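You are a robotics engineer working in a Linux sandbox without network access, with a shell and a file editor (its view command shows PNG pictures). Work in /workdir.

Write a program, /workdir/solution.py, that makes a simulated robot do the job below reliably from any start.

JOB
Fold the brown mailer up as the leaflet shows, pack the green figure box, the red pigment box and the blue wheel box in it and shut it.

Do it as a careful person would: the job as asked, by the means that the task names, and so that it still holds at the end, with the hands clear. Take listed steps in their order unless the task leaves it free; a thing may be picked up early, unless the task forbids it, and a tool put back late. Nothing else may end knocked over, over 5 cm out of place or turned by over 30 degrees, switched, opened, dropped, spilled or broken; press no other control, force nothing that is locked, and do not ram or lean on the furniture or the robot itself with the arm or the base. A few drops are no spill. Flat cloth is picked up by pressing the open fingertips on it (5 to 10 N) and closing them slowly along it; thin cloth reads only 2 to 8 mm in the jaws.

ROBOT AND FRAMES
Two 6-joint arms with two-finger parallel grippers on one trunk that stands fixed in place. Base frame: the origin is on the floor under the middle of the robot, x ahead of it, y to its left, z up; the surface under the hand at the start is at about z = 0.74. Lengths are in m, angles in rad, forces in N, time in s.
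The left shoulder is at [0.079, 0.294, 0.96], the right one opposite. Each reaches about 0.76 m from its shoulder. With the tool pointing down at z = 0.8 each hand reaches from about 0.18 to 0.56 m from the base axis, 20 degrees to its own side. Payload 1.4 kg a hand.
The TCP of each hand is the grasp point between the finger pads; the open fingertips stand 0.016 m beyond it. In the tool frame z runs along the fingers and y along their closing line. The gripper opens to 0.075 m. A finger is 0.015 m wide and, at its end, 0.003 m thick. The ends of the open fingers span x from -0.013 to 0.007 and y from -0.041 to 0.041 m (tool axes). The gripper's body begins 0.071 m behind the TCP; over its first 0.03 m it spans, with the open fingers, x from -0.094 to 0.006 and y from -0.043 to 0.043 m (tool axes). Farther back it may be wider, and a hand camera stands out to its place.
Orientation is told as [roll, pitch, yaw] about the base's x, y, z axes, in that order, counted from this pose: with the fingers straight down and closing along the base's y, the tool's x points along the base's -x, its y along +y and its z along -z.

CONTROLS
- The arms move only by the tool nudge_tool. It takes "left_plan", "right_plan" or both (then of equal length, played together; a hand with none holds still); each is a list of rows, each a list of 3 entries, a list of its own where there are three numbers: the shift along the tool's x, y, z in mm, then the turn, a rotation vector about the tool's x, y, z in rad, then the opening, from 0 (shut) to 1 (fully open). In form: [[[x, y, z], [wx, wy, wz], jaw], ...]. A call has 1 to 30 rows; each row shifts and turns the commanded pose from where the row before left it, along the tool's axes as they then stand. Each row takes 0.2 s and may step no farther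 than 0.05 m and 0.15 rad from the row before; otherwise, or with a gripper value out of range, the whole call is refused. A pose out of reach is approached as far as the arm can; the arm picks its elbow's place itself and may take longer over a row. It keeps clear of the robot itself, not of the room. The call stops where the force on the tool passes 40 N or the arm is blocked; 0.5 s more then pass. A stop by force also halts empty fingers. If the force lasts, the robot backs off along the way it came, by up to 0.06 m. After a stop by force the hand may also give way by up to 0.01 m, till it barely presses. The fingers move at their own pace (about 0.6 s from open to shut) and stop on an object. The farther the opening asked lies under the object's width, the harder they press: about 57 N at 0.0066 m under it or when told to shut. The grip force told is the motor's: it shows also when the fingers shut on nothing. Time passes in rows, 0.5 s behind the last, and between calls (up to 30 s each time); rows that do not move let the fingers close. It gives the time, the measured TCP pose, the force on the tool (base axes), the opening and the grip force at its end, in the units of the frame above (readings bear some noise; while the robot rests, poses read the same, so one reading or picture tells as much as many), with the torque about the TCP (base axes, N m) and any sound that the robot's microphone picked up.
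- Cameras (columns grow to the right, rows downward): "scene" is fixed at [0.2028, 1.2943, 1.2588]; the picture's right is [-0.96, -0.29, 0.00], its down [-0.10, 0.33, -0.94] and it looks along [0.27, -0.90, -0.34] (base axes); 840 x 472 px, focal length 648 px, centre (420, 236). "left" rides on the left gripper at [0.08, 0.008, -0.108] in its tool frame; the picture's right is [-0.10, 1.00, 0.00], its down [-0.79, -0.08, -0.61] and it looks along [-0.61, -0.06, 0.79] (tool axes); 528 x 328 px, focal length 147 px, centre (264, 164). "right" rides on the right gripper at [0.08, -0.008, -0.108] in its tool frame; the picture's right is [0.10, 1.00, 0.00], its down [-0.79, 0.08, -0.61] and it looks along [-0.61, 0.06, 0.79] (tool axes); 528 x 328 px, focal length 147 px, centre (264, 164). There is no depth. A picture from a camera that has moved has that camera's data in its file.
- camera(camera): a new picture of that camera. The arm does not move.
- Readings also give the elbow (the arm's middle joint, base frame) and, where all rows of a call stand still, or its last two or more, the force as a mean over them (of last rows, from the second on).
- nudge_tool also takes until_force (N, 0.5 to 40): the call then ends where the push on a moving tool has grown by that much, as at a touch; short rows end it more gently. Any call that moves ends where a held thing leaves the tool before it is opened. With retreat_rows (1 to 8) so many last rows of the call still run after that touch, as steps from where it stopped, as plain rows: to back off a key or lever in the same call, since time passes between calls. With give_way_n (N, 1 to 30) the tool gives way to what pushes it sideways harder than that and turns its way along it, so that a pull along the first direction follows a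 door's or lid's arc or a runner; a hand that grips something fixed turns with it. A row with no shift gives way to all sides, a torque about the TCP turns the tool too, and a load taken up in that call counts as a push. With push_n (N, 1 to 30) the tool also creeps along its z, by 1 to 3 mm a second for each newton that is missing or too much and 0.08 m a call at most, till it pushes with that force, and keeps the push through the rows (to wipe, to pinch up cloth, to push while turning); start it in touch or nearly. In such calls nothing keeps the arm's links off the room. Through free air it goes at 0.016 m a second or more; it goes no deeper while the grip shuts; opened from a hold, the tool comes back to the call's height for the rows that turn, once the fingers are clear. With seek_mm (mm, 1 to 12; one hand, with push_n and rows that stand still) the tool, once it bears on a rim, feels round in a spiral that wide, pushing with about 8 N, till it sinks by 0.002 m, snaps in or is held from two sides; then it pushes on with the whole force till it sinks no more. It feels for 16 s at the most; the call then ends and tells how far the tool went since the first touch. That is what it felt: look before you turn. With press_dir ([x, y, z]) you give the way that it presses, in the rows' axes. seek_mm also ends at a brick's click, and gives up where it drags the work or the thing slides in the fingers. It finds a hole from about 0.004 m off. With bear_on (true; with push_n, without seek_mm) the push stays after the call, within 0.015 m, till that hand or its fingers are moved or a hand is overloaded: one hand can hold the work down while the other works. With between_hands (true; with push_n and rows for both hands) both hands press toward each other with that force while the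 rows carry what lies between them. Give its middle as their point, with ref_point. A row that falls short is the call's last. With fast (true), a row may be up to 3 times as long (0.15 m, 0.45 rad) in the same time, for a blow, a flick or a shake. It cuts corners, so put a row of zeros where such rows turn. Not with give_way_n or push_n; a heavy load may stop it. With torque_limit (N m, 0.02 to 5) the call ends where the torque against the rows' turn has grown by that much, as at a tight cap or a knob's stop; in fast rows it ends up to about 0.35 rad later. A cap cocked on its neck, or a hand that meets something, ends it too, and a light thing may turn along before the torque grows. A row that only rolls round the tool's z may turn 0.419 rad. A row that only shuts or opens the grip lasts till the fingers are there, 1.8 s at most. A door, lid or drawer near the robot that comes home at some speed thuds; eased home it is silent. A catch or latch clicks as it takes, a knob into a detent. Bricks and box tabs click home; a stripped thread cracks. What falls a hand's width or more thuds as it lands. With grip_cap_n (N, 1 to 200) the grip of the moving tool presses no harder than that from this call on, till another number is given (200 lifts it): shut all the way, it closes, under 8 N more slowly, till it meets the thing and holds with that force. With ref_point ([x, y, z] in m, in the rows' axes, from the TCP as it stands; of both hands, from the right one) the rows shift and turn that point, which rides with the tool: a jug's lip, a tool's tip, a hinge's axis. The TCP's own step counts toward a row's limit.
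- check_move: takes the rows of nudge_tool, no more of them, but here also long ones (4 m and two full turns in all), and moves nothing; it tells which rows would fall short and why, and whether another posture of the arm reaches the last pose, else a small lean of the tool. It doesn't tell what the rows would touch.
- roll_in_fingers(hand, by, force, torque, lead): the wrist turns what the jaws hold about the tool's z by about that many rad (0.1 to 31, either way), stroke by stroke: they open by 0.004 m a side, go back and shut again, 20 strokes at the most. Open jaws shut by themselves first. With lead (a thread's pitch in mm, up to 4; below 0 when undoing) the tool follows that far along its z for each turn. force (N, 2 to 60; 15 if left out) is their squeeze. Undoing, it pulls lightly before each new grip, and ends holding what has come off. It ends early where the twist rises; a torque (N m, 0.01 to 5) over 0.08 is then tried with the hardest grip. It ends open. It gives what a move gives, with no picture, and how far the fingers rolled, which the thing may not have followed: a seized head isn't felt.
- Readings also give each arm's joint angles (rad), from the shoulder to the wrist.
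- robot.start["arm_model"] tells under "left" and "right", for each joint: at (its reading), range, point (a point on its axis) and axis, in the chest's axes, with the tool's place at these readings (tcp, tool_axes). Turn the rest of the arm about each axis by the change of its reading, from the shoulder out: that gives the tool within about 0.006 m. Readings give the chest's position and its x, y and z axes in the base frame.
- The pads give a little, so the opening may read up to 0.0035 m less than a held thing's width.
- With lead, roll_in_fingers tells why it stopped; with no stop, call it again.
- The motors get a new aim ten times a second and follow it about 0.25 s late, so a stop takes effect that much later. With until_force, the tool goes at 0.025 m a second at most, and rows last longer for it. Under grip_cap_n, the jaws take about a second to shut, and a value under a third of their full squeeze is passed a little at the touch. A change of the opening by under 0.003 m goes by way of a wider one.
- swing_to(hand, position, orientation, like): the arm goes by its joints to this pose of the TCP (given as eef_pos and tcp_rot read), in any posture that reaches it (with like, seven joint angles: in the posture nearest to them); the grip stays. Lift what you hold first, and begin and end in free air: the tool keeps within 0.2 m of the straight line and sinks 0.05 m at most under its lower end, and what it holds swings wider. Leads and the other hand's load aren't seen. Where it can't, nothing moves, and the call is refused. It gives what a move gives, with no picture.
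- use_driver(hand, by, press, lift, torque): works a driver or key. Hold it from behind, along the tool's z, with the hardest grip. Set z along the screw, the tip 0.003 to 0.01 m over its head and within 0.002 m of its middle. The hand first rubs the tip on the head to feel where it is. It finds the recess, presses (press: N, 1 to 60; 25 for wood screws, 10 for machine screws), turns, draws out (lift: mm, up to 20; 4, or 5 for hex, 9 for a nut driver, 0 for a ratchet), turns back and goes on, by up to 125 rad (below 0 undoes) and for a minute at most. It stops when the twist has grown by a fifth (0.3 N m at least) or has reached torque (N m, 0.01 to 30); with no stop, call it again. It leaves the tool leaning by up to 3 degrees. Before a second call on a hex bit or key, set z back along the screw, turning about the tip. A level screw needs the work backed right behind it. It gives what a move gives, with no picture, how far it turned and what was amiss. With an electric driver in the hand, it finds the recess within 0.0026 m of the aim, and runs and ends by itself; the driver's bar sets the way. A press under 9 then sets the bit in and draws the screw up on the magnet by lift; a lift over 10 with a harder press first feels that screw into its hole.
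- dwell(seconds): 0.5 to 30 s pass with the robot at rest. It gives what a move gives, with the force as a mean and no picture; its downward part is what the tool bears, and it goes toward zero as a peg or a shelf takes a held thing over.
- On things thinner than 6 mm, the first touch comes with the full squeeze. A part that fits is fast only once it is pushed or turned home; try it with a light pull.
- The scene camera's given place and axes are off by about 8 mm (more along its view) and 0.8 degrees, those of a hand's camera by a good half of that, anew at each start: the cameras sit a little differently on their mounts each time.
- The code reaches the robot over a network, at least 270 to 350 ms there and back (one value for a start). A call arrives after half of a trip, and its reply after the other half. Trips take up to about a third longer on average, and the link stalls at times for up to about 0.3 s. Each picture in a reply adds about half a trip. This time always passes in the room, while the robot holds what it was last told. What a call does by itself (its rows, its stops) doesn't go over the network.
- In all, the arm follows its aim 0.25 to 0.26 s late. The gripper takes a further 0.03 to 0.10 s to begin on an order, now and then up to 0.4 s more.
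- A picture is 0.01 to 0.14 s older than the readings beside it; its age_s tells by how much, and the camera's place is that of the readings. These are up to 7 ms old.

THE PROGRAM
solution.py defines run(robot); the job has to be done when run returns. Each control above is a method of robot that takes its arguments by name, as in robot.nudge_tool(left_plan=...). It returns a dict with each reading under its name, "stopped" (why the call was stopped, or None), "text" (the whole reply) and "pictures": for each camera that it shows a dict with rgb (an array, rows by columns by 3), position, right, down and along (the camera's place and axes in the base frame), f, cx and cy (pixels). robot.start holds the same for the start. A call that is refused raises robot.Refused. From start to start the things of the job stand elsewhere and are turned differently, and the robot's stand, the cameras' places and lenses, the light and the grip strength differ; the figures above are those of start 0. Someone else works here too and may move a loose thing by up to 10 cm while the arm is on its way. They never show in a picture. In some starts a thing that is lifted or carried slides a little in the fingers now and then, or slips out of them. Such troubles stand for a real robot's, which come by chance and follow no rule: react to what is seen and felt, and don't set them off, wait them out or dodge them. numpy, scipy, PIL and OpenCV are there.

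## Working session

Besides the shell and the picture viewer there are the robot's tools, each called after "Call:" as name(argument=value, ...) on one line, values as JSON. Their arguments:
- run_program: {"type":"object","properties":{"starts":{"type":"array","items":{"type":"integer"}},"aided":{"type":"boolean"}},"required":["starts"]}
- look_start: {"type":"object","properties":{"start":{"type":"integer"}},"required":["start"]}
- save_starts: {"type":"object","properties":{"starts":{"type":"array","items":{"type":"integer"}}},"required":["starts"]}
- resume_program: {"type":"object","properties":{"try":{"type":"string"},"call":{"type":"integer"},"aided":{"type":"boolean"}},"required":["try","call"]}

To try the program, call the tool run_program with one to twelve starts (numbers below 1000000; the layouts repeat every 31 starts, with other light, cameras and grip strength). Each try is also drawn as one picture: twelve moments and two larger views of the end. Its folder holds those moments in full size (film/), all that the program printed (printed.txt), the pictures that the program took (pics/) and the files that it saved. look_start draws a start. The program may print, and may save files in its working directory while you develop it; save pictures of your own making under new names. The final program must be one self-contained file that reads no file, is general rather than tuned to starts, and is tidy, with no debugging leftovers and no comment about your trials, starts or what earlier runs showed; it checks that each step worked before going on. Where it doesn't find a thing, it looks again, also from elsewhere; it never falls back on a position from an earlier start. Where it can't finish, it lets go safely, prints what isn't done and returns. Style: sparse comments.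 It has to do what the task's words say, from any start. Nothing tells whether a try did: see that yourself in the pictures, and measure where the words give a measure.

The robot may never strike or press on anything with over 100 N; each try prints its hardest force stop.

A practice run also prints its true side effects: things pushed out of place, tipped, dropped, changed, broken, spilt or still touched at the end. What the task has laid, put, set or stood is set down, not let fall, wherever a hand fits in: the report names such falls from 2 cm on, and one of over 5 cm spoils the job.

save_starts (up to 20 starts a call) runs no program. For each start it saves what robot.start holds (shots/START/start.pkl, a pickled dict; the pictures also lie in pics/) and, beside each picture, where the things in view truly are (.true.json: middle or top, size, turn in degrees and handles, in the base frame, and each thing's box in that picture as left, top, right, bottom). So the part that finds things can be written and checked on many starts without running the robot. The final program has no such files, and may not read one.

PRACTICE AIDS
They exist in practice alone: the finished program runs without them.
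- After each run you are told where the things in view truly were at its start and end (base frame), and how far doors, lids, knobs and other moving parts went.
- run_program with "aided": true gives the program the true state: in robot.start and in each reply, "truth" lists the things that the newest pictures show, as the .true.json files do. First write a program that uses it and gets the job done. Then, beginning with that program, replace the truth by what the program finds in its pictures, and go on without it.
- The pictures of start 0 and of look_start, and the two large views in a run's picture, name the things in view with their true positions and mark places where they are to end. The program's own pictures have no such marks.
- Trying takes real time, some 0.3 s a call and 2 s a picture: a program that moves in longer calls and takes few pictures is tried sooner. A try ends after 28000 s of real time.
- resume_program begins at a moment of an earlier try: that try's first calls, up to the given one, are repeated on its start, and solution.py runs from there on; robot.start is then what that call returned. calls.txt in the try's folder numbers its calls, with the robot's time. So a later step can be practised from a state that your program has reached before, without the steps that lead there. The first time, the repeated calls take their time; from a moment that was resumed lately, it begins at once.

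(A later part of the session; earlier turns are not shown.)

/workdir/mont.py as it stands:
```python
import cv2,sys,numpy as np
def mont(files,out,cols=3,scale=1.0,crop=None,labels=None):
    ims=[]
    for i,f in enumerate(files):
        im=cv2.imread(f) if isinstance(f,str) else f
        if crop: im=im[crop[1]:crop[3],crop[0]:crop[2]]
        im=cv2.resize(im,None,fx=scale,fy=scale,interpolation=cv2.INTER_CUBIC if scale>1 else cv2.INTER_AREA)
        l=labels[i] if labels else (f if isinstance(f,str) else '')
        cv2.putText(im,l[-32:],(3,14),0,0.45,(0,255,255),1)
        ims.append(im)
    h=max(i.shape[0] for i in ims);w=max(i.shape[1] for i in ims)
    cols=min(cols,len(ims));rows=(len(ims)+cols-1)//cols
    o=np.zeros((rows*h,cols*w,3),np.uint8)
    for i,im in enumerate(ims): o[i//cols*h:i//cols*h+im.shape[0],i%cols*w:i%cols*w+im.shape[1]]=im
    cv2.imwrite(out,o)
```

```bash
cd /workdir && cat src/fold.py src/pack.py
```

```text
HANDOVER, STATION, LEFT_STATION = vec(0.43, 0.095, -128), vec(0.442, 0.07, -94), vec(0.44, 0.01, -90)
LOCKED_SIDE = {hand: {"front wall": 84, "back wall": 88.5, f"{hand} front ear": 90, f"{hand} back ear": 90, f"{hand} outer wall": 90,
                      f"{hand} wall top": 82, f"{hand} inner wall": 97.5} for hand in HANDS}


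def attitude(mailer, hand, out=0, forward=0, roll=0):
    """Fingers down, the hand leaning out to its own side and pointing forward to the lid by so many degrees."""
    return mailer.axes @ rot("y", -SIDE[hand] * out) @ rot("x", forward) @ rot("z", 90 - SIDE[hand] * roll) @ DOWN


def finger(mailer, hand, w, v, z, out=0, forward=0, roll=0, jaw=0.0, force=NONE):
    """A pose in the mailer's axes (mm, degrees); w and out count toward the hand's own side."""
    s, R = SIDE[hand], attitude(mailer, hand, out, forward, roll)
    return within_reach(hand, Pose(mailer.point(-s * w, v, z), R, jaw, mailer.axes @ (vec(*force) * (-s, 1, 1))))


def pinch(mailer, hand, panel, w, v, heading, flip, jaw=0.0, above=0.0):
    """Fingers on both faces of a panel; heading 0 points inward, 90 toward the lid's end of the flat blank."""
    s, (c, n) = SIDE[hand], cos_sin(heading)
    z, x = vec(s * c, n, 0), flip * vec(-s * n, c, 0)
    return Pose(mailer.on(panel, -s * w, v, above), mailer.frame(panel)[1] @ np.column_stack([x, np.cross(z, x), z]), jaw)


def hold_down(cell, hand, pose, push=14):
    cell.travel(hand, pose.raised(22), cell.mailer)
    cell.move({hand: [pose, pose.but(force=vec(0, 0, -push / 2))]}, step=6)
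    missing = np.clip(push - cell.arms[hand].felt[2], 0, push)
    cell.move({hand: pose.but(force=vec(0, 0, -push / 2 - 0.8 * missing))})


def lift_off(cell, hand, mm=30):
    pose = cell.arms[hand].aim
    cell.move({hand: [pose.raised(0), pose.raised(mm)]}, step=10)


def raise_wing(cell):
    """Presses a fingertip against the edge of the right lid wing and lifts it by friction, to get a handle."""
    hold_down(cell, "left", finger(cell.mailer, "left", 66, 175, 5, 28, 25), 12)

    def on_arc(radius, angle, lean, inward=0.0, upward=0.0):
        c, s = cos_sin(angle)
        return finger(cell.mailer, "right", 92.5 + radius * c, 207, radius * s, -lean, 12,
                      force=(-inward * c - upward * s, 0, upward * c - inward * s))

    def engage(radius, lean, push):
        return [on_arc(radius, 0, lean), on_arc(radius, 0, lean, 0, -3), on_arc(66, 0, lean, 1.5, -3), on_arc(66, 0, lean, push, -3)]

    cell.travel("right", on_arc(76, 0, 6).raised(30), cell.mailer)
    cell.observe(["right"])
    if cell.mailer.angles["right lid wing"] < 10:
        cell.move({"right": engage(76, 6, 6.5)}, step=4)
        cell.move({"right": [on_arc(66, angle, 6 + 0.6 * angle, 5.5, 1.8) for angle in range(0, 51, 10)]
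                   + [on_arc(85, 45, 25), on_arc(90, 15, 0)]}, step=14)
    cell.move({"right": engage(80, -8, 5)}, step=5)
    cell.move({"right": [on_arc(60, angle, -8 + 0.3 * angle, 3 - angle / 25, 1.8) for angle in range(0, 76, 15)]
               + [on_arc(65, 30, 0), on_arc(95, 25, 0)]}, step=12)
    lift_off(cell, "left")
    cell.mailer = cell.mailer.folded({"right lid wing": 35})
    if cell.observe(["right", "scene"], {"right lid wing": (0, 70)}).angles["right lid wing"] < 22:
        raise Trouble("the lid wing did not come up")


def wing_grip(mailer, wall, lid, wing, push=0.0, twist=0.0, heading=-35, jaw=0.0):
    """The right hand on the right lid wing with back wall, lid and wing at these angles, pushing the wall forward."""
    state = mailer.folded({"back wall": wall, "lid": lid, "right lid wing": wing})
    pose = pinch(state, "right", "right lid wing", 124, 198, heading, -1, jaw)
    return pose.but(force=state.frame("back wall")[1][:, 2] * push, moment=mailer.axes[:, 0] * twist)


def hold_wing(cell):
    mailer, panel = cell.mailer, "right lid wing"
    wall, lid, wing = (mailer.angles[name] for name in ("back wall", "lid", panel))
    if wall > 15:
        return close_on(cell, "right", panel, wing_grip(mailer, wall, lid, wing))
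    near = wing_grip(mailer, 0, 0, wing, heading=0, jaw=0.45)
    cell.travel("right", near.backed(55), mailer)
    cell.holds["right"] = panel
    cell.move({"right": [near.backed(12), wing_grip(mailer, 0, 0, 50, heading=-20, jaw=0.25), wing_grip(mailer, 3, 0, 56, jaw=0.15)]
               + [wing_grip(mailer, 3, 0, 56)] * 3}, step=8)
    check_hold(cell, "right")


def fold_back_wall(cell):
    """Takes the lid by its wing and bends the back wall far past upright, so that it springs back to upright."""
    if cell.mailer.angles["back wall"] < 15 and cell.mailer.angles["right lid wing"] < 22:
        raise_wing(cell)
    mailer = cell.mailer
    hold_down(cell, "left", finger(mailer, "left", -45, -38, 5, 20, 28, 70), 13)
    hold_wing(cell)
    stages = ((20, 0, 45, 2, 0), (50, 0, 25, 2, -0.1), (90, 0, 0, 2.5, -0.12), (105, -15, -12, 7, -0.65), (120, -30, -15, 7, -0.6),
              (135, -45, -15, 7, -0.55), (150, -60, -15, 7, -0.45), (157, -69, -15, 7, -0.35))
    cell.move({"right": [wing_grip(mailer, *stage) for stage in stages if stage[0] > mailer.angles["back wall"]]}, step=12)
    cell.mailer = mailer.folded({"back wall": 86, "lid": -40, "right lid wing": 12})
    cell.move({"right": [wing_grip(mailer, *stage) for stage in ((140, -62, -10, 5, -0.3), (110, -50, 0, 3, -0.2), (86, -40, 12))]}, step=12)
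    check_hold(cell, "right")
    lift_off(cell, "left", 60)


def front_grip(mailer, jaw=0.0):
    return pinch(mailer, "left", "front wall", 55, -104, 56, -1, jaw)


def way_out(hand, pose, depth):
    """The pose drawn back along the fingers, slanted as far as the reach demands."""
    ways = [pose.but(R=pose.R @ rot("y", slant)).backed(depth) for slant in (0, 10, -10, 20, -20, 32, -32, 45, -45)]
    return max(ways, key=lambda way: min(way.margin(hand), 0.06))


def close_on(cell, hand, panel, pose, depth=50):
    """Slides the open jaws over a panel and shuts them."""
    cell.travel(hand, way_out(hand, pose.but(jaw=0.6), depth), cell.mailer)
    cell.holds[hand] = panel
    cell.move({hand: [pose.but(jaw=0.5)] + [pose] * 4}, step=10)
    check_hold(cell, hand)


def check_hold(cell, hand):
    thickness = 9 if cell.holds[hand] in cell.locked else 3
    if abs(cell.arms[hand].gap * 1000 - thickness) > 2.2:
        raise Trouble(f"the {hand} hand has no hold of the {cell.holds[hand]}")


def release(cell, hand, depth=55, jaw=0.45):
    unloaded = cell.arms[hand].aim.raised(0)
    pose = unloaded.but(jaw=jaw)
    cell.move({hand: [unloaded, pose, pose, way_out(hand, pose, depth)]}, step=12)
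    cell.holds.pop(hand, None)


def carry_to(cell, hand, panel, states, push=0.0, at=NONE):
    """Takes the mailer through these states with the hand that holds this panel, and returns the hand's poses."""
    (p, R), pose = cell.mailer.frame(panel), cell.arms[hand].aim
    frames = [state.frame(panel) for state in states]
    poses = [Pose(q + S @ R.T @ (pose.tip - p), S @ R.T @ pose.R).pressing(push, at) for q, S in frames]
    cell.move({hand: poses}, step=14)
    cell.mailer = states[-1]
    return poses


def fold_front_wall(cell):
    """The right hand, still on the wing, tips the blank back so that the left can take the front wall and bend it up."""
    def tipped(place, tilt, front):
        return Mailer.at(*place, cell.mailer.angles).folded({"front wall": front}).tilted("x", -tilt, (0, 61.5, 0))

    if cell.mailer.angles["front wall"] > 40:
        return
    rest(cell, ["left"])
    if not cell.holds:
        hold_wing(cell)
    options = [tipped(HANDOVER, tilt, 0).folded({"back wall": 36 + tilt, "lid": -32, "left back ear": -8, "right back ear": -8}) for tilt in (25, 17, 9)]
    carry_to(cell, "right", "right lid wing", options[:1])
    cell.travel("left", front_grip(cell.mailer, 0.5).backed(30).raised(115), cell.mailer)
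    cell.observe(["left", "scene"], mm=10, degrees=5, tilt=5, options=options)
    close_on(cell, "left", "front wall", front_grip(cell.mailer))
    release(cell, "right")
    rest(cell, ["right"])
    carry_to(cell, "left", "front wall", [tipped(HANDOVER, 24, 10), tipped(STATION, 22, 22), tipped(STATION, 0, 58)])
    carry_to(cell, "left", "front wall", [tipped(STATION, 0, wall) for wall in (60, 85, 115, 85, 62)], push=5)
    cell.mailer = cell.mailer.folded({"back wall": 60, "lid": -30, "front wall": 55})
    check_hold(cell, "left")
    release(cell, "left")
    if look_from_side(cell, "left", {"front wall": (0, 80)}).angles["front wall"] < 40:
        raise Trouble("the front wall did not stay up")


def hold_front(cell, hand):
    """Takes the front wall, slides the mailer to the station and stands the wall upright."""
    panel = "front wall"
    mailer = look_from_side(cell, hand, {panel: (30, 80)})
    close_on(cell, hand, panel, pinch(mailer, hand, panel, 65, -104, 62, 1))
    if np.abs((STATION - mailer.place) / (0.008, 0.012, 2.5)).max() > 1:
        carry_to(cell, hand, panel, [Mailer.at(*STATION, mailer.angles)], push=1)
    carry_to(cell, hand, panel, [cell.mailer.folded({panel: 87})], push=6)


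def ear_stroke(mailer, hand, wall, end):
    """The fingertip's way round the end of an ear and on until the ear is bent so far."""
    ear, standing = f"{hand} {wall} ear", mailer.angles[wall + " wall"]
    stages = {"back": ((-10, 0, 94, 58, 0), (45, 8, 98, 48, 28), (90, 9, 108, 42, 32), (135, 5, 110, 10, 35), (167, -2, 108, 12, 40)),
              "front": ((-10, 0, -101, 38, 25), (90, 0, -101, 30, 28), (167, 0, -101, 22, 20))}[wall]

    def behind(angle, w=144, gap=5):
        nod, v, out, forward = (np.interp(angle, np.transpose(stages)[0], column) for column in np.transpose(stages)[1:])
        state = mailer.folded({ear: angle, wall + " wall": min(standing + nod, 88)})
        push = state.frame(ear)[1][:, 2] * max(angle, 0) / 80 * (gap == 5)
        return within_reach(hand, Pose(state.on(ear, -SIDE[hand] * w, v, -gap), attitude(mailer, hand, out, forward), force=push))

    start = mailer.angles[ear]
    return [behind(start, 180, 20), behind(start, 148, 16)] + [behind(angle) for angle in np.linspace(start, end, 11)]


def fold_ear(cell, hand, wall, end=167, enough=85):
    ear = f"{hand} {wall} ear"
    mailer = look_from_side(cell, hand, {ear: (-50, 120)})
    for shortfall in (0, 3, 6):
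        stroke = ear_stroke(mailer, hand, wall, end)
        cell.travel(hand, stroke[0].raised(25), mailer)
        cell.move({hand: stroke + [stroke[-1].raised(0), stroke[-2].backed(55)]}, step=10)
        check_hold(cell, OTHER[hand])
        cell.mailer = mailer.folded({ear: 0.6 * end - 10})
        mailer = look_from_side(cell, hand, {ear: (-20, 110)})
        if mailer.angles[ear] > enough - shortfall:
            return
    raise Trouble(f"the {ear} does not stay folded")


def side_stroke(mailer, hand):
    """The open hand's way: the inner finger lifts the side wall and rolls it in, the outer one backs it."""
    s, panels = SIDE[hand], [f"{hand} {panel}" for panel in ("outer wall", "wall top", "inner wall")]

    def pose(outer, top, bend, reach, out, forward, gap, push):
        state = mailer.folded(dict(zip(panels, (outer, top, bend))))
        tip, force = state.on(panels[2], -s * (183 + reach), 10, -2), state.frame(panels[2])[1][:, 2] * push
        return within_reach(hand, Pose(tip, attitude(mailer, hand, out, forward), gap / 75, force)).by_finger(s * mailer.axes[:, 0])

    poses = [pose(*stage) for stage in (
        (5, 0, 0, 52, 49, 0, 3, 0), (35, 0, 0, 52, 49, 5, 40, 1), (60, 3, 3, 47, 50, 15, 70, 1), (88, 6, 6, 42, 50, 28, 75, 1.5),
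        (90, 25, 10, 43, 45, 36, 75, 3), (90, 48, 15, 46, 35, 42, 75, 3.5), (90, 68, 22, 50, 24, 46, 75, 3.5),
        (90, 82, 38, 53, 12, 46, 67, 3), (90, 90, 55, 54, 6, 46, 50, 2), (90, 88, 72, 53, 3, 46, 31, 0), (90, 74, 106, 50, 1, 46, 9, 0))]
    angles = [mailer.angles[panel] for panel in panels]
    if angles[1] + angles[2] > 50:
        curled = pose(*angles, 50, 32, 44, 75, 0)
        return [curled.raised(45), curled, pose(75, *angles[1:], 52, 22, 46, 75, 2)] + poses[-3:]
    return [within_reach(hand, poses[0].but(tip=poses[0].tip + mailer.axes @ (-0.04 * s, 0, 0.018)))] + poses


def roll_side(cell, hand):
    mailer = look_from_side(cell, hand, {f"{hand} outer wall": (10, 60)})
    stroke = side_stroke(mailer, hand)
    cell.travel(hand, stroke[0], mailer)
    cell.mailer = mailer.folded({f"{hand} {panel}": 48 for panel in ("outer wall", "wall top", "inner wall")})
    cell.clicks = 0
    for push, way in ((18, stroke), (21, stroke[-3:]), (24, stroke[-4:]), (24, stroke[-3:])):
        cell.move({hand: [cell.arms[hand].aim.raised(0)] + way + way[-1:]}, step=7)
        if cell.arms[hand].gap < 0.014:
            seat_tabs(cell, hand, push)
        if cell.clicks:
            cell.mailer = mailer.folded(LOCKED_SIDE[hand])
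            cell.locked |= set(LOCKED_SIDE[hand])
            return release(cell, hand, 70)
    raise Trouble(f"the {hand} wall's tabs did not click home")


def hold_back(cell):
    """Draws the back wall upright by its half-folded left ear."""
    ear = "left back ear"
    hold_front(cell, "right")
    if cell.mailer.angles[ear] < 40:
        fold_ear(cell, "left", "back", 120, 40)
    mailer = look_from_side(cell, "left", {"back wall": (45, 95), ear: (20, 120)})
    close_on(cell, "left", ear, pinch(mailer, "left", ear, 114, 84, -35, -1), 70)
    carry_to(cell, "left", ear, [mailer.folded({"back wall": wall, ear: angle}) for wall, angle in ((63, 70), (63, 88), (76, 97), (84, 100))])
    carry_to(cell, "left", ear, [mailer.folded({"back wall": 87, ear: 100})], 14, 0.5 * CAMERA_MOUNT)
    release(cell, "right")
    cell.mailer = cell.mailer.folded({"front wall": 77})


def seat_tabs(cell, hand, push):
    """Presses the tabs of the rolled wall into their slots with the palm."""
    pose = cell.arms[hand].aim.raised(3)
    cell.move({hand: [pose.pressing(force, PALM_EDGE) for force in (6, push, push)]}, step=4)
    cell.move({hand: [pose.pressing(push, PALM_EDGE).but(jaw=0.2)] * 3})


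def look_from_side(cell, hand, creases):
    cell.travel(hand, finger(cell.mailer, hand, 180, -10, 130, 28, 15), cell.mailer)
    return cell.observe([hand, "scene"], creases)


def hook_front(cell):
    """Swings the held ear in until the camera's mount rests on the front wall: one hand then keeps both walls up."""
    ear, handle = "left back ear", "right front ear"
    for enough in (85, 84, 82):
        mailer, unhooked = look_from_side(cell, "right", {"front wall": (55, 85)}), cell.arms["left"].aim
        close_on(cell, "right", handle, pinch(mailer, "right", handle, 126, -106, 90, -1))
        mailer = mailer.folded({"front wall": 90})
        carry_to(cell, "right", handle, [mailer], push=6)
        swing = carry_to(cell, "left", ear, [mailer.folded({"back wall": wall, ear: angle}) for wall, angle in ((82, 100), (84, 121))])
        carry_to(cell, "left", ear, [mailer.folded({"back wall": 91, ear: 122})], 14, 0.65 * CAMERA_MOUNT)
        release(cell, "right")
        if look_from_side(cell, "right", {"front wall": (70, 92)}).angles["front wall"] > enough:
            return
        cell.move({"left": swing[::-1] + [unhooked]}, step=14)
        cell.mailer = mailer.folded({"front wall": 72})
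    raise Trouble("the front wall does not stay upright")


def release_front(cell, hand):
    carry_to(cell, hand, "front wall", [cell.mailer.folded({"front wall": 58})], push=2)
    release(cell, hand)


def raise_side(cell, hand):
    """The other hand tips the mailer so that this one gets a finger under the side wall and bends it up."""
    holder, s, wall = OTHER[hand], SIDE[hand], hand + " outer wall"
    for tilt in (15, 20, 24, None):
        mailer = look_from_side(cell, hand, {wall: (0, 60)})
        if mailer.on(hand + " inner wall", -s * 253, 0)[2] > TABLE + 0.042:
            return
        if tilt is None:
            raise Trouble(f"the {wall} did not come up")
        stroke, holding = side_stroke(mailer, hand), cell.arms[holder].aim
        cell.travel(hand, stroke[0], mailer)
        carry_to(cell, holder, "base", [mailer.tilted("y", tilt * s, (103 * s, 0, 0))], 8, 0.15 * CAMERA_MOUNT)
        cell.move({hand: [stroke[1], stroke[1].toward(stroke[2], 0.7)]}, step=10)
        cell.move({holder: holding}, step=10)
        cell.mailer = mailer.folded({wall: 27})
        cell.move({hand: [stroke[2], stroke[3], stroke[3].toward(stroke[4], 0.5), stroke[3], stroke[2], stroke[1], stroke[0]]}, step=14)
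        check_hold(cell, holder)


def hold_side(cell, hand, place):
    """Grips a finished side wall, slides the mailer to this place and holds it down."""
    mailer = look_from_side(cell, hand, {})
    close_on(cell, hand, hand + " outer wall", finger(mailer, hand, 100, 0, 42, 0, 30), 60)
    carry_to(cell, hand, "base", [Mailer.at(*stop, mailer.angles) for stop in np.linspace(mailer.place, place, 3)], push=2)
    cell.move({hand: cell.arms[hand].aim.pressing(10)})


def build_right_side(cell):
    if cell.mailer.angles["right front ear"] < 86:
        hold_front(cell, "left")
        fold_ear(cell, "right", "front")
        release_front(cell, "left")
    hold_back(cell)
    if cell.mailer.angles["right back ear"] < 86:
        fold_ear(cell, "right", "back")
    raise_side(cell, "right")
    hook_front(cell)
    roll_side(cell, "right")


def build_left_side(cell):
    if "left" in cell.holds:
        rest(cell, ["right"])
        release(cell, "left", 80)
        rest(cell, ["left"])
        cell.mailer = cell.mailer.folded({"left back ear": 75})
    hold_side(cell, "right", LEFT_STATION)
    for wall in ("front", "back"):
        if cell.mailer.angles[f"left {wall} ear"] < 88:
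            fold_ear(cell, "left", wall)
    raise_side(cell, "left")
    roll_side(cell, "left")


PACKING_PLACE = vec(0.412, -0.02, -112)


def over_tray(mailer, u, v, z, tilt, jaw):
    return box_grip(vec(*mailer.point(u, v, 0)[:2], mailer.place[2] + 180), tilt, jaw).raised(z)


def lies_in_tray(cell, name):
    cell.travel("right", over_tray(cell.mailer, -25, -10, 100, 10, 1.0), cell.mailer)
    view = cell.picture("right")
    spots = np.array([cell.mailer.point(u, v, 35) for u in range(-90, 91, 4) for v in range(-56, 57, 4)])
    return box_colour(name, view.sample(view.log, view.project(spots))).sum() * 16 > 0.2 * np.prod(BOXES[name])


def pack_box(cell, name, floor):
    """Carries a box round the lid and sets it down in the middle of the tray, floor mm above the table."""
    tilt = pick_box(cell, name, locate_boxes(cell, [name])[name], (10, 20, 30))
    lifted = cell.arms["right"].aim.raised(45)
    beside = within_reach("right", lifted.but(tip=cell.mailer.point(265, 70, 100)))
    cell.move({"right": [lifted, beside] + [over_tray(cell.mailer, u, -10, 95, tilt, lifted.jaw) for u in (160, 15)]}, step=24)
    if holds_box(cell, name):
        down = over_tray(cell.observe(["right", "scene"]), 15, -2, floor, tilt, lifted.jaw)
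        free = down.but(jaw=(BOXES[name][1] + 7) / 75)
        cell.move({"right": [down.raised(90 - floor), down, down.pressing(2), free, free, free, free.raised(100 - floor)]}, step=10)


def pack_boxes(cell):
    if "right" in cell.holds:
        release(cell, "right", 70)
    rest(cell)
    hold_side(cell, "left", PACKING_PLACE)
    release(cell, "left", 70)
    rest(cell, ["left"])
    look_from_side(cell, "right", {})
    for name in BOXES:
        for _ in range(3):
            if name not in cell.packed and not lies_in_tray(cell, name):
                pack_box(cell, name, 3 + BOX_HEIGHT * len(cell.packed))
            elif name not in cell.packed:
                cell.packed.append(name)
        if name not in cell.packed:
            raise Trouble(f"the {name} is not in the tray")
```

```bash
cd /workdir && ls runs | tail -12; cat lg sm; echo ------; grep -n "== 9" runs/085_start104/log.txt; awk '/== 9/{f=1} f' runs/085_start104/log.txt | cut -c1-200; echo -----; cat runs/087*/log.txt | cut -c1-200
```

```text
082_start102
082_start103
083_start103
084_start100
084_start101
084_start102
084_start103
085_start101
085_start104
085_start105
086_start105
087_start104
#!/bin/sh
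# ./lg [tail lines] [run]: logs of the newest run call
n=${2:-$(ls runs | tail -1 | cut -c1-3)}; for d in runs/${n}*; do echo "# $d"; tail -n ${1:-60} $d/log.txt; done
#!/bin/sh
# ./sm [run]: step summary
n=${1:-$(ls runs | tail -1 | cut -c1-3)}; for d in runs/${n}*; do echo "# $d"; grep -E '^##|TROUBLE|TXT|Error|False' $d/log.txt | sed 's/^## //' | cut -c1-170; done
------
186:== 9 390 t949.7
== 9 390 t949.7
 est-true -1.7,8.2,1.4 s0.74
shut_lid R1,-53,153 e1,3,2 F-0,1,2 l:46 tf:64
shut_lid L0,54,89 e0,3,-2 F1,7,2 bw:91 l:43 tf:69 M:407,-9,-92,0 GRE:401,-21,751,-91,0 RED:400,-21,767,-93,0 BLU:401,-21,783,-91,0
steer R0,-59,139 e0,-8,-5 F2,-3,3 l:48 tf:75
steer R0,-51,134 e0,-5,-3 F1,-4,2 rwt:81 tf:97
steer R-2,-33,144 e-2,7,12 F2,-3,4 l:36 tf:116
steer R-2,-45,125 e-2,-4,-3 F0,-3,4 l:48
steer R-2,-49,117 e-2,-4,-3 F0,-3,4 l:52
steer R-2,-51,111 e-2,-2,0 F-2,-4,2 l:55
steer R-1,-52,101 e-1,-0,0 F-1,-3,2 l:59 tf:118
steer R2,-54,91 e2,2,-0 F-1,-3,2 
steer R3,-57,84 e3,2,-2 F0,-2,2 l:61 tf:114
steer R3,-57,84 e3,2,-3 F-1,-3,1 
shut_lid L1,54,87 e1,7,2 F1,4,4 R0,-69,115 e0,-2,-1 F0,-2,0 l:49 tf:91
shut_lid R4,-76,73 e4,-48,-8 F-0,-7,13 bw:83 l:84 tf:57 M:415,-12,-86,0 GRE:415,-25,751,-86,0 RED:415,-25,767,-87,0 BLU:417,-25,783,-85,0
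lift_off L-3,47,122 e-3,0,-4 F-0,0,-0 
lift_off R-4,-31,121 e-4,-3,1 F-1,0,-1 l:65 tf:68 M:453,-10,-86,0 GRE:451,-23,751,-85,0 RED:451,-23,767,-87,0 BLU:454,-23,783,-85,0
shut_lid L-299,-53,241 e2,0,1 F0,1,-1 l:62
look_at_lid R191,-1,173 e1,-1,-2 F0,1,0 l:50 M:456,-18,-83,0 GRE:455,-31,751,-82,0 RED:455,-31,767,-83,0 BLU:458,-31,783,-81,0
 est-true 0.9,10.1,1.8 l-7 tf+7 s0.65
TROUBLE 415 the lid did not stay shut
## t 456,-18,-83 bw:84 l:50 tf:68
release L-334,-65,296 e-0,-2,-0 F-1,1,0 
release R209,-103,214 e0,-1,-1 F0,1,-0 
== take_stock 419 t1014.8
 est-true -0.7,12.9,1.9 l-6 tf+7 s0.67
 est-true 2.5,11.1,1.5 l-6 tf+6 s0.70
 est-true 3.3,11.8,1.9 l-6 s0.62
 est-true 3.7,11.9,2.0 l-6 s0.63
shut_lid R3,-62,141 e3,-7,-10 F0,-1,1 tf:71
shut_lid L-0,49,85 e-0,-2,-6 F-0,3,3 l:56 M:442,-19,-82,0 GRE:444,-32,751,-82,0 RED:444,-32,767,-83,0 BLU:447,-32,783,-80,0
steer R0,-57,140 e0,-6,-5 F2,-5,3 tf:87 M:442,-19,-82,2 GRE:444,-32,753,-82,2 RED:445,-32,769,-83,2 BLU:448,-32,785,-80,2
steer R-2,-34,150 e-2,12,13 F2,-4,3 tf:92 M:443,-19,-82,10 GRE:446,-32,761,-82,10 RED:450,-31,777,-83,10 BLU:455,-31,792,-80,10
steer R-2,-51,123 e-2,-11,-9 F2,-4,3 l:73
steer R-0,-40,130 e-0,2,2 F1,-5,3 M:444,-18,-82,14 GRE:448,-31,765,-82,14 RED:453,-30,780,-83,14 BLU:459,-30,795,-80,14
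steer R-1,-40,130 e-1,5,9 F1,-4,2 
steer R-1,-61,99 e-1,-13,-12 F-0,-3,2 l:84 M:443,-18,-82,7 GRE:446,-31,758,-82,7 RED:449,-30,774,-83,7 BLU:454,-31,790,-80,7
steer R-1,-48,107 e-1,4,6 F-0,-3,0 l:86 tf:89 M:445,-18,-82,16 GRE:450,-31,767,-82,16 RED:455,-30,782,-83,16 BLU:462,-29,797,-80,16
steer R-1,-53,94 e-1,2,3 F-1,-4,2 l:91 tf:87 M:445,-18,-82,14 GRE:449,-31,766,-82,14 RED:454,-30,781,-83,14 BLU:461,-30,796,-80,14
steer R2,-61,81 e2,-2,-5 F-1,-3,1 M:448,-19,-81,7 GRE:451,-32,758,-80,7 RED:454,-31,774,-82,7 BLU:459,-31,789,-79,7
steer R2,-62,80 e2,-3,-6 F-0,-3,-1 
shut_lid L1,32,79 e1,-15,-6 F0,3,6 R0,-67,117 e0,0,1 F-1,-0,-2 l:98 tf:80 M:447,-19,-81,0 GRE:450,-32,751,-80,0 RED:451,-32,767,-81,0 BLU:454,-32,783,-79,0
shut_lid R6,-36,74 e6,-8,-7 F3,-0,12 
lift_off L1,45,124 e1,-2,-1 F1,1,-0 
lift_off R-1,-29,120 e-1,-1,-1 F-0,1,-0 
 est-true 4.1,11.0,2.8 l-5 tf+9 s0.66
## 9 447,-19,-81 l:98 tf:80
== 10 459 t1099.5
== end 459 t1099.5
-----
start row:90 rfe:90 rwt:81 fw:84 rbe:90 riw:98 bw:89 lfe:90 low:90 rlw:88 lwt:81 liw:99 lbe:90 llw:88 tf:51 M:412,-9,-92,0 GRE:406,-22,751,-91,0 RED:404,-22,767,-93,0 BLU:405,-22,783,-91,0
 est-true -1.8,8.2,1.4 s0.73
shut_lid R1,70,226 e1,-0,-4 F-1,1,0 g60 
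shut_lid R2,42,216 e2,2,-3 F-1,2,1 g60 l:14 tf:54
shut_lid R1,16,203 e1,3,-1 F-1,1,1 g60 l:26
shut_lid R1,-6,183 e1,3,1 F-1,1,2 g60 l:38 tf:57
shut_lid R2,-24,159 e2,2,2 F-0,1,2 g60 l:50 tf:60
shut_lid L-0,53,92 e-0,1,1 F0,0,0 
shut_lid L1,52,91 e1,1,1 F0,2,4 
steer R1,-29,144 e1,-8,-8 F1,-2,1 g60 bw:91 l:55
steer R1,-26,141 e1,-9,-4 F1,-4,1 g60 tf:70
steer R-0,-20,143 e-0,-9,2 F1,-6,2 g60 l:53 tf:81
steer R-6,8,152 e-6,21,18 F-0,-1,0 g60 l:57 tf:52 M:415,-8,-93,0 GRE:408,-21,751,-92,0 RED:407,-20,767,-94,0 BLU:408,-21,783,-92,0
steer R5,-13,126 e5,6,-1 F-1,1,2 g57 l:69 M:408,-8,-91,0 GRE:401,-21,751,-91,0 RED:400,-21,767,-92,0 BLU:401,-21,783,-90,0
steer R4,-27,111 e4,-2,-7 F-0,2,0 g53 l:79
steer R-1,-31,107 e-1,-1,-2 F-0,1,1 g48 l:81
steer R-5,-33,107 e-5,2,4 F0,1,0 g46 
steer R-3,-34,103 e-3,3,6 F0,1,3 g46 l:84 tf:42
shut_lid R-5,-42,100 e-5,1,6 F0,1,2 g62 tf:37
shut_lid R6,-61,84 e6,-10,-11 F1,-0,-0 g70 tf:43
shut_lid R5,-62,84 e5,-6,-2 F2,-2,5 g70 tf:40
shut_lid R5,-61,84 e5,-4,6 F4,-4,11 g69 l:86 tf:24
release L-44,53,126 e0,-1,-4 F0,-1,-1 
shut_lid R5,-60,83 e5,-3,5 F3,-3,14 g70 tf:13
shut_lid R5,-60,82 e5,-3,4 F2,-3,14 g70 l:88 tf:8
lift_off R-1,-55,119 e-1,2,1 F1,-0,-0 g70 l:68 tf:32
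look_at_lid R190,0,176 e-0,0,1 F0,2,-0 l:58 tf:37 M:413,-14,-88,0 GRE:406,-27,751,-88,0 RED:405,-26,767,-89,0 BLU:406,-27,783,-87,0
 est-true -1.4,9.6,1.3 tf+56 rlw+7 s0.63
TROUBLE 423 the lid did not stay shut
## t 413,-14,-88 fw:84 bw:90 l:58 tf:37 lfe:90 lbe:90 llw:89 low:90 lwt:81 liw:99 rfe:90 rbe:90 rlw:89 row:90 rwt:81 riw:98
release L-318,-51,297 e1,-1,0 F0,1,0 
release R225,-38,215 e0,-1,0 F-0,1,0 
## 9 413,-14,-88
## FAILED
== end 427 t1021.2
```

```bash
cd /workdir && cat runs/086*/log.txt | cut -c1-200 | tail -40; cat last.py | head -40
```

```text
start lbe:-10 bw:60 l:-28 fw:86 rlw:10 rbe:-10 rfe:92 M:441,79,-90,0 GRE:316,-322,748,1,0 RED:516,-320,748,-179,0 BLU:419,-321,748,-179,0
== fold_earlb 254 t597.8
 est-true -1.2,-8.0,-1.1 s0.92
fold_ear L-174,111,6 e-1,1,-1 F1,-2,0 
fold_ear L-144,102,12 e-1,2,-2 F0,-1,1 
fold_ear L-144,92,15 e-2,1,-4 F-2,2,-1 lbe:-3
fold_ear L-146,81,22 e-2,0,-5 F-0,-1,1 lbe:8
fold_ear L-145,70,30 e-1,2,-4 F-1,2,-1 lbe:23
fold_ear L-143,57,35 e-2,3,-4 F1,2,-1 lbe:33
fold_ear L-139,45,38 e-2,4,-2 F-1,2,-1 lbe:45 rbe:-12
fold_ear L-133,34,41 e-2,3,-1 F-1,1,-1 lbe:57 bw:70
fold_ear L-124,24,43 e-1,-1,-2 F-1,0,-1 lbe:65
fold_ear L-113,20,47 e-0,-1,-2 F-1,1,-2 lbe:76 bw:68
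fold_ear L-99,17,50 e3,-2,-1 F-1,-0,-1 lbe:39
fold_ear L-88,22,54 e4,3,3 F-1,-1,-0 
fold_ear L-77,28,56 e5,6,4 F1,1,-1 
fold_ear L-81,25,52 e1,2,1 F0,0,-1 
fold_ear L-116,-9,91 e-1,2,0 F-1,1,-1 
 est-true -0.5,-7.1,-0.6 s0.92
== end 276 t632.2
import sys,glob,os
from mont import *
import argparse
ap=argparse.ArgumentParser();ap.add_argument('-r',default='');ap.add_argument('-c',default='scene');ap.add_argument('-s',type=float,default=1);ap.add_argument('-n',type=int,default=3);ap.add_argument('-crop',default='');ap.add_argument('-i',default='1:');ap.add_argument('-q',action='store_true');ap.add_argument('-o',default='a')
a=ap.parse_args()
d=sorted(glob.glob(f'runs/{a.r}*'),key=lambda p:int(p.split('/')[1].split('_')[0]))[-1];print(d)
if not a.q and os.path.exists(d+'/log.txt'): print(open(d+'/log.txt').read())
fs=sorted(glob.glob(f'{d}/film/*.png')) if a.c=='film' else sorted(glob.glob(f'{d}/pics/*{a.c}.png'),key=lambda p:int(os.path.basename(p).split('_')[0]))
fs=eval(f'fs[{a.i}]') if ':' in a.i else [fs[int(i)] for i in a.i.split(',')]
mont(fs,f'v/{a.o}.png',a.n,a.s,eval(a.crop) if a.crop else None,labels=[os.path.basename(f) for f in fs])
```

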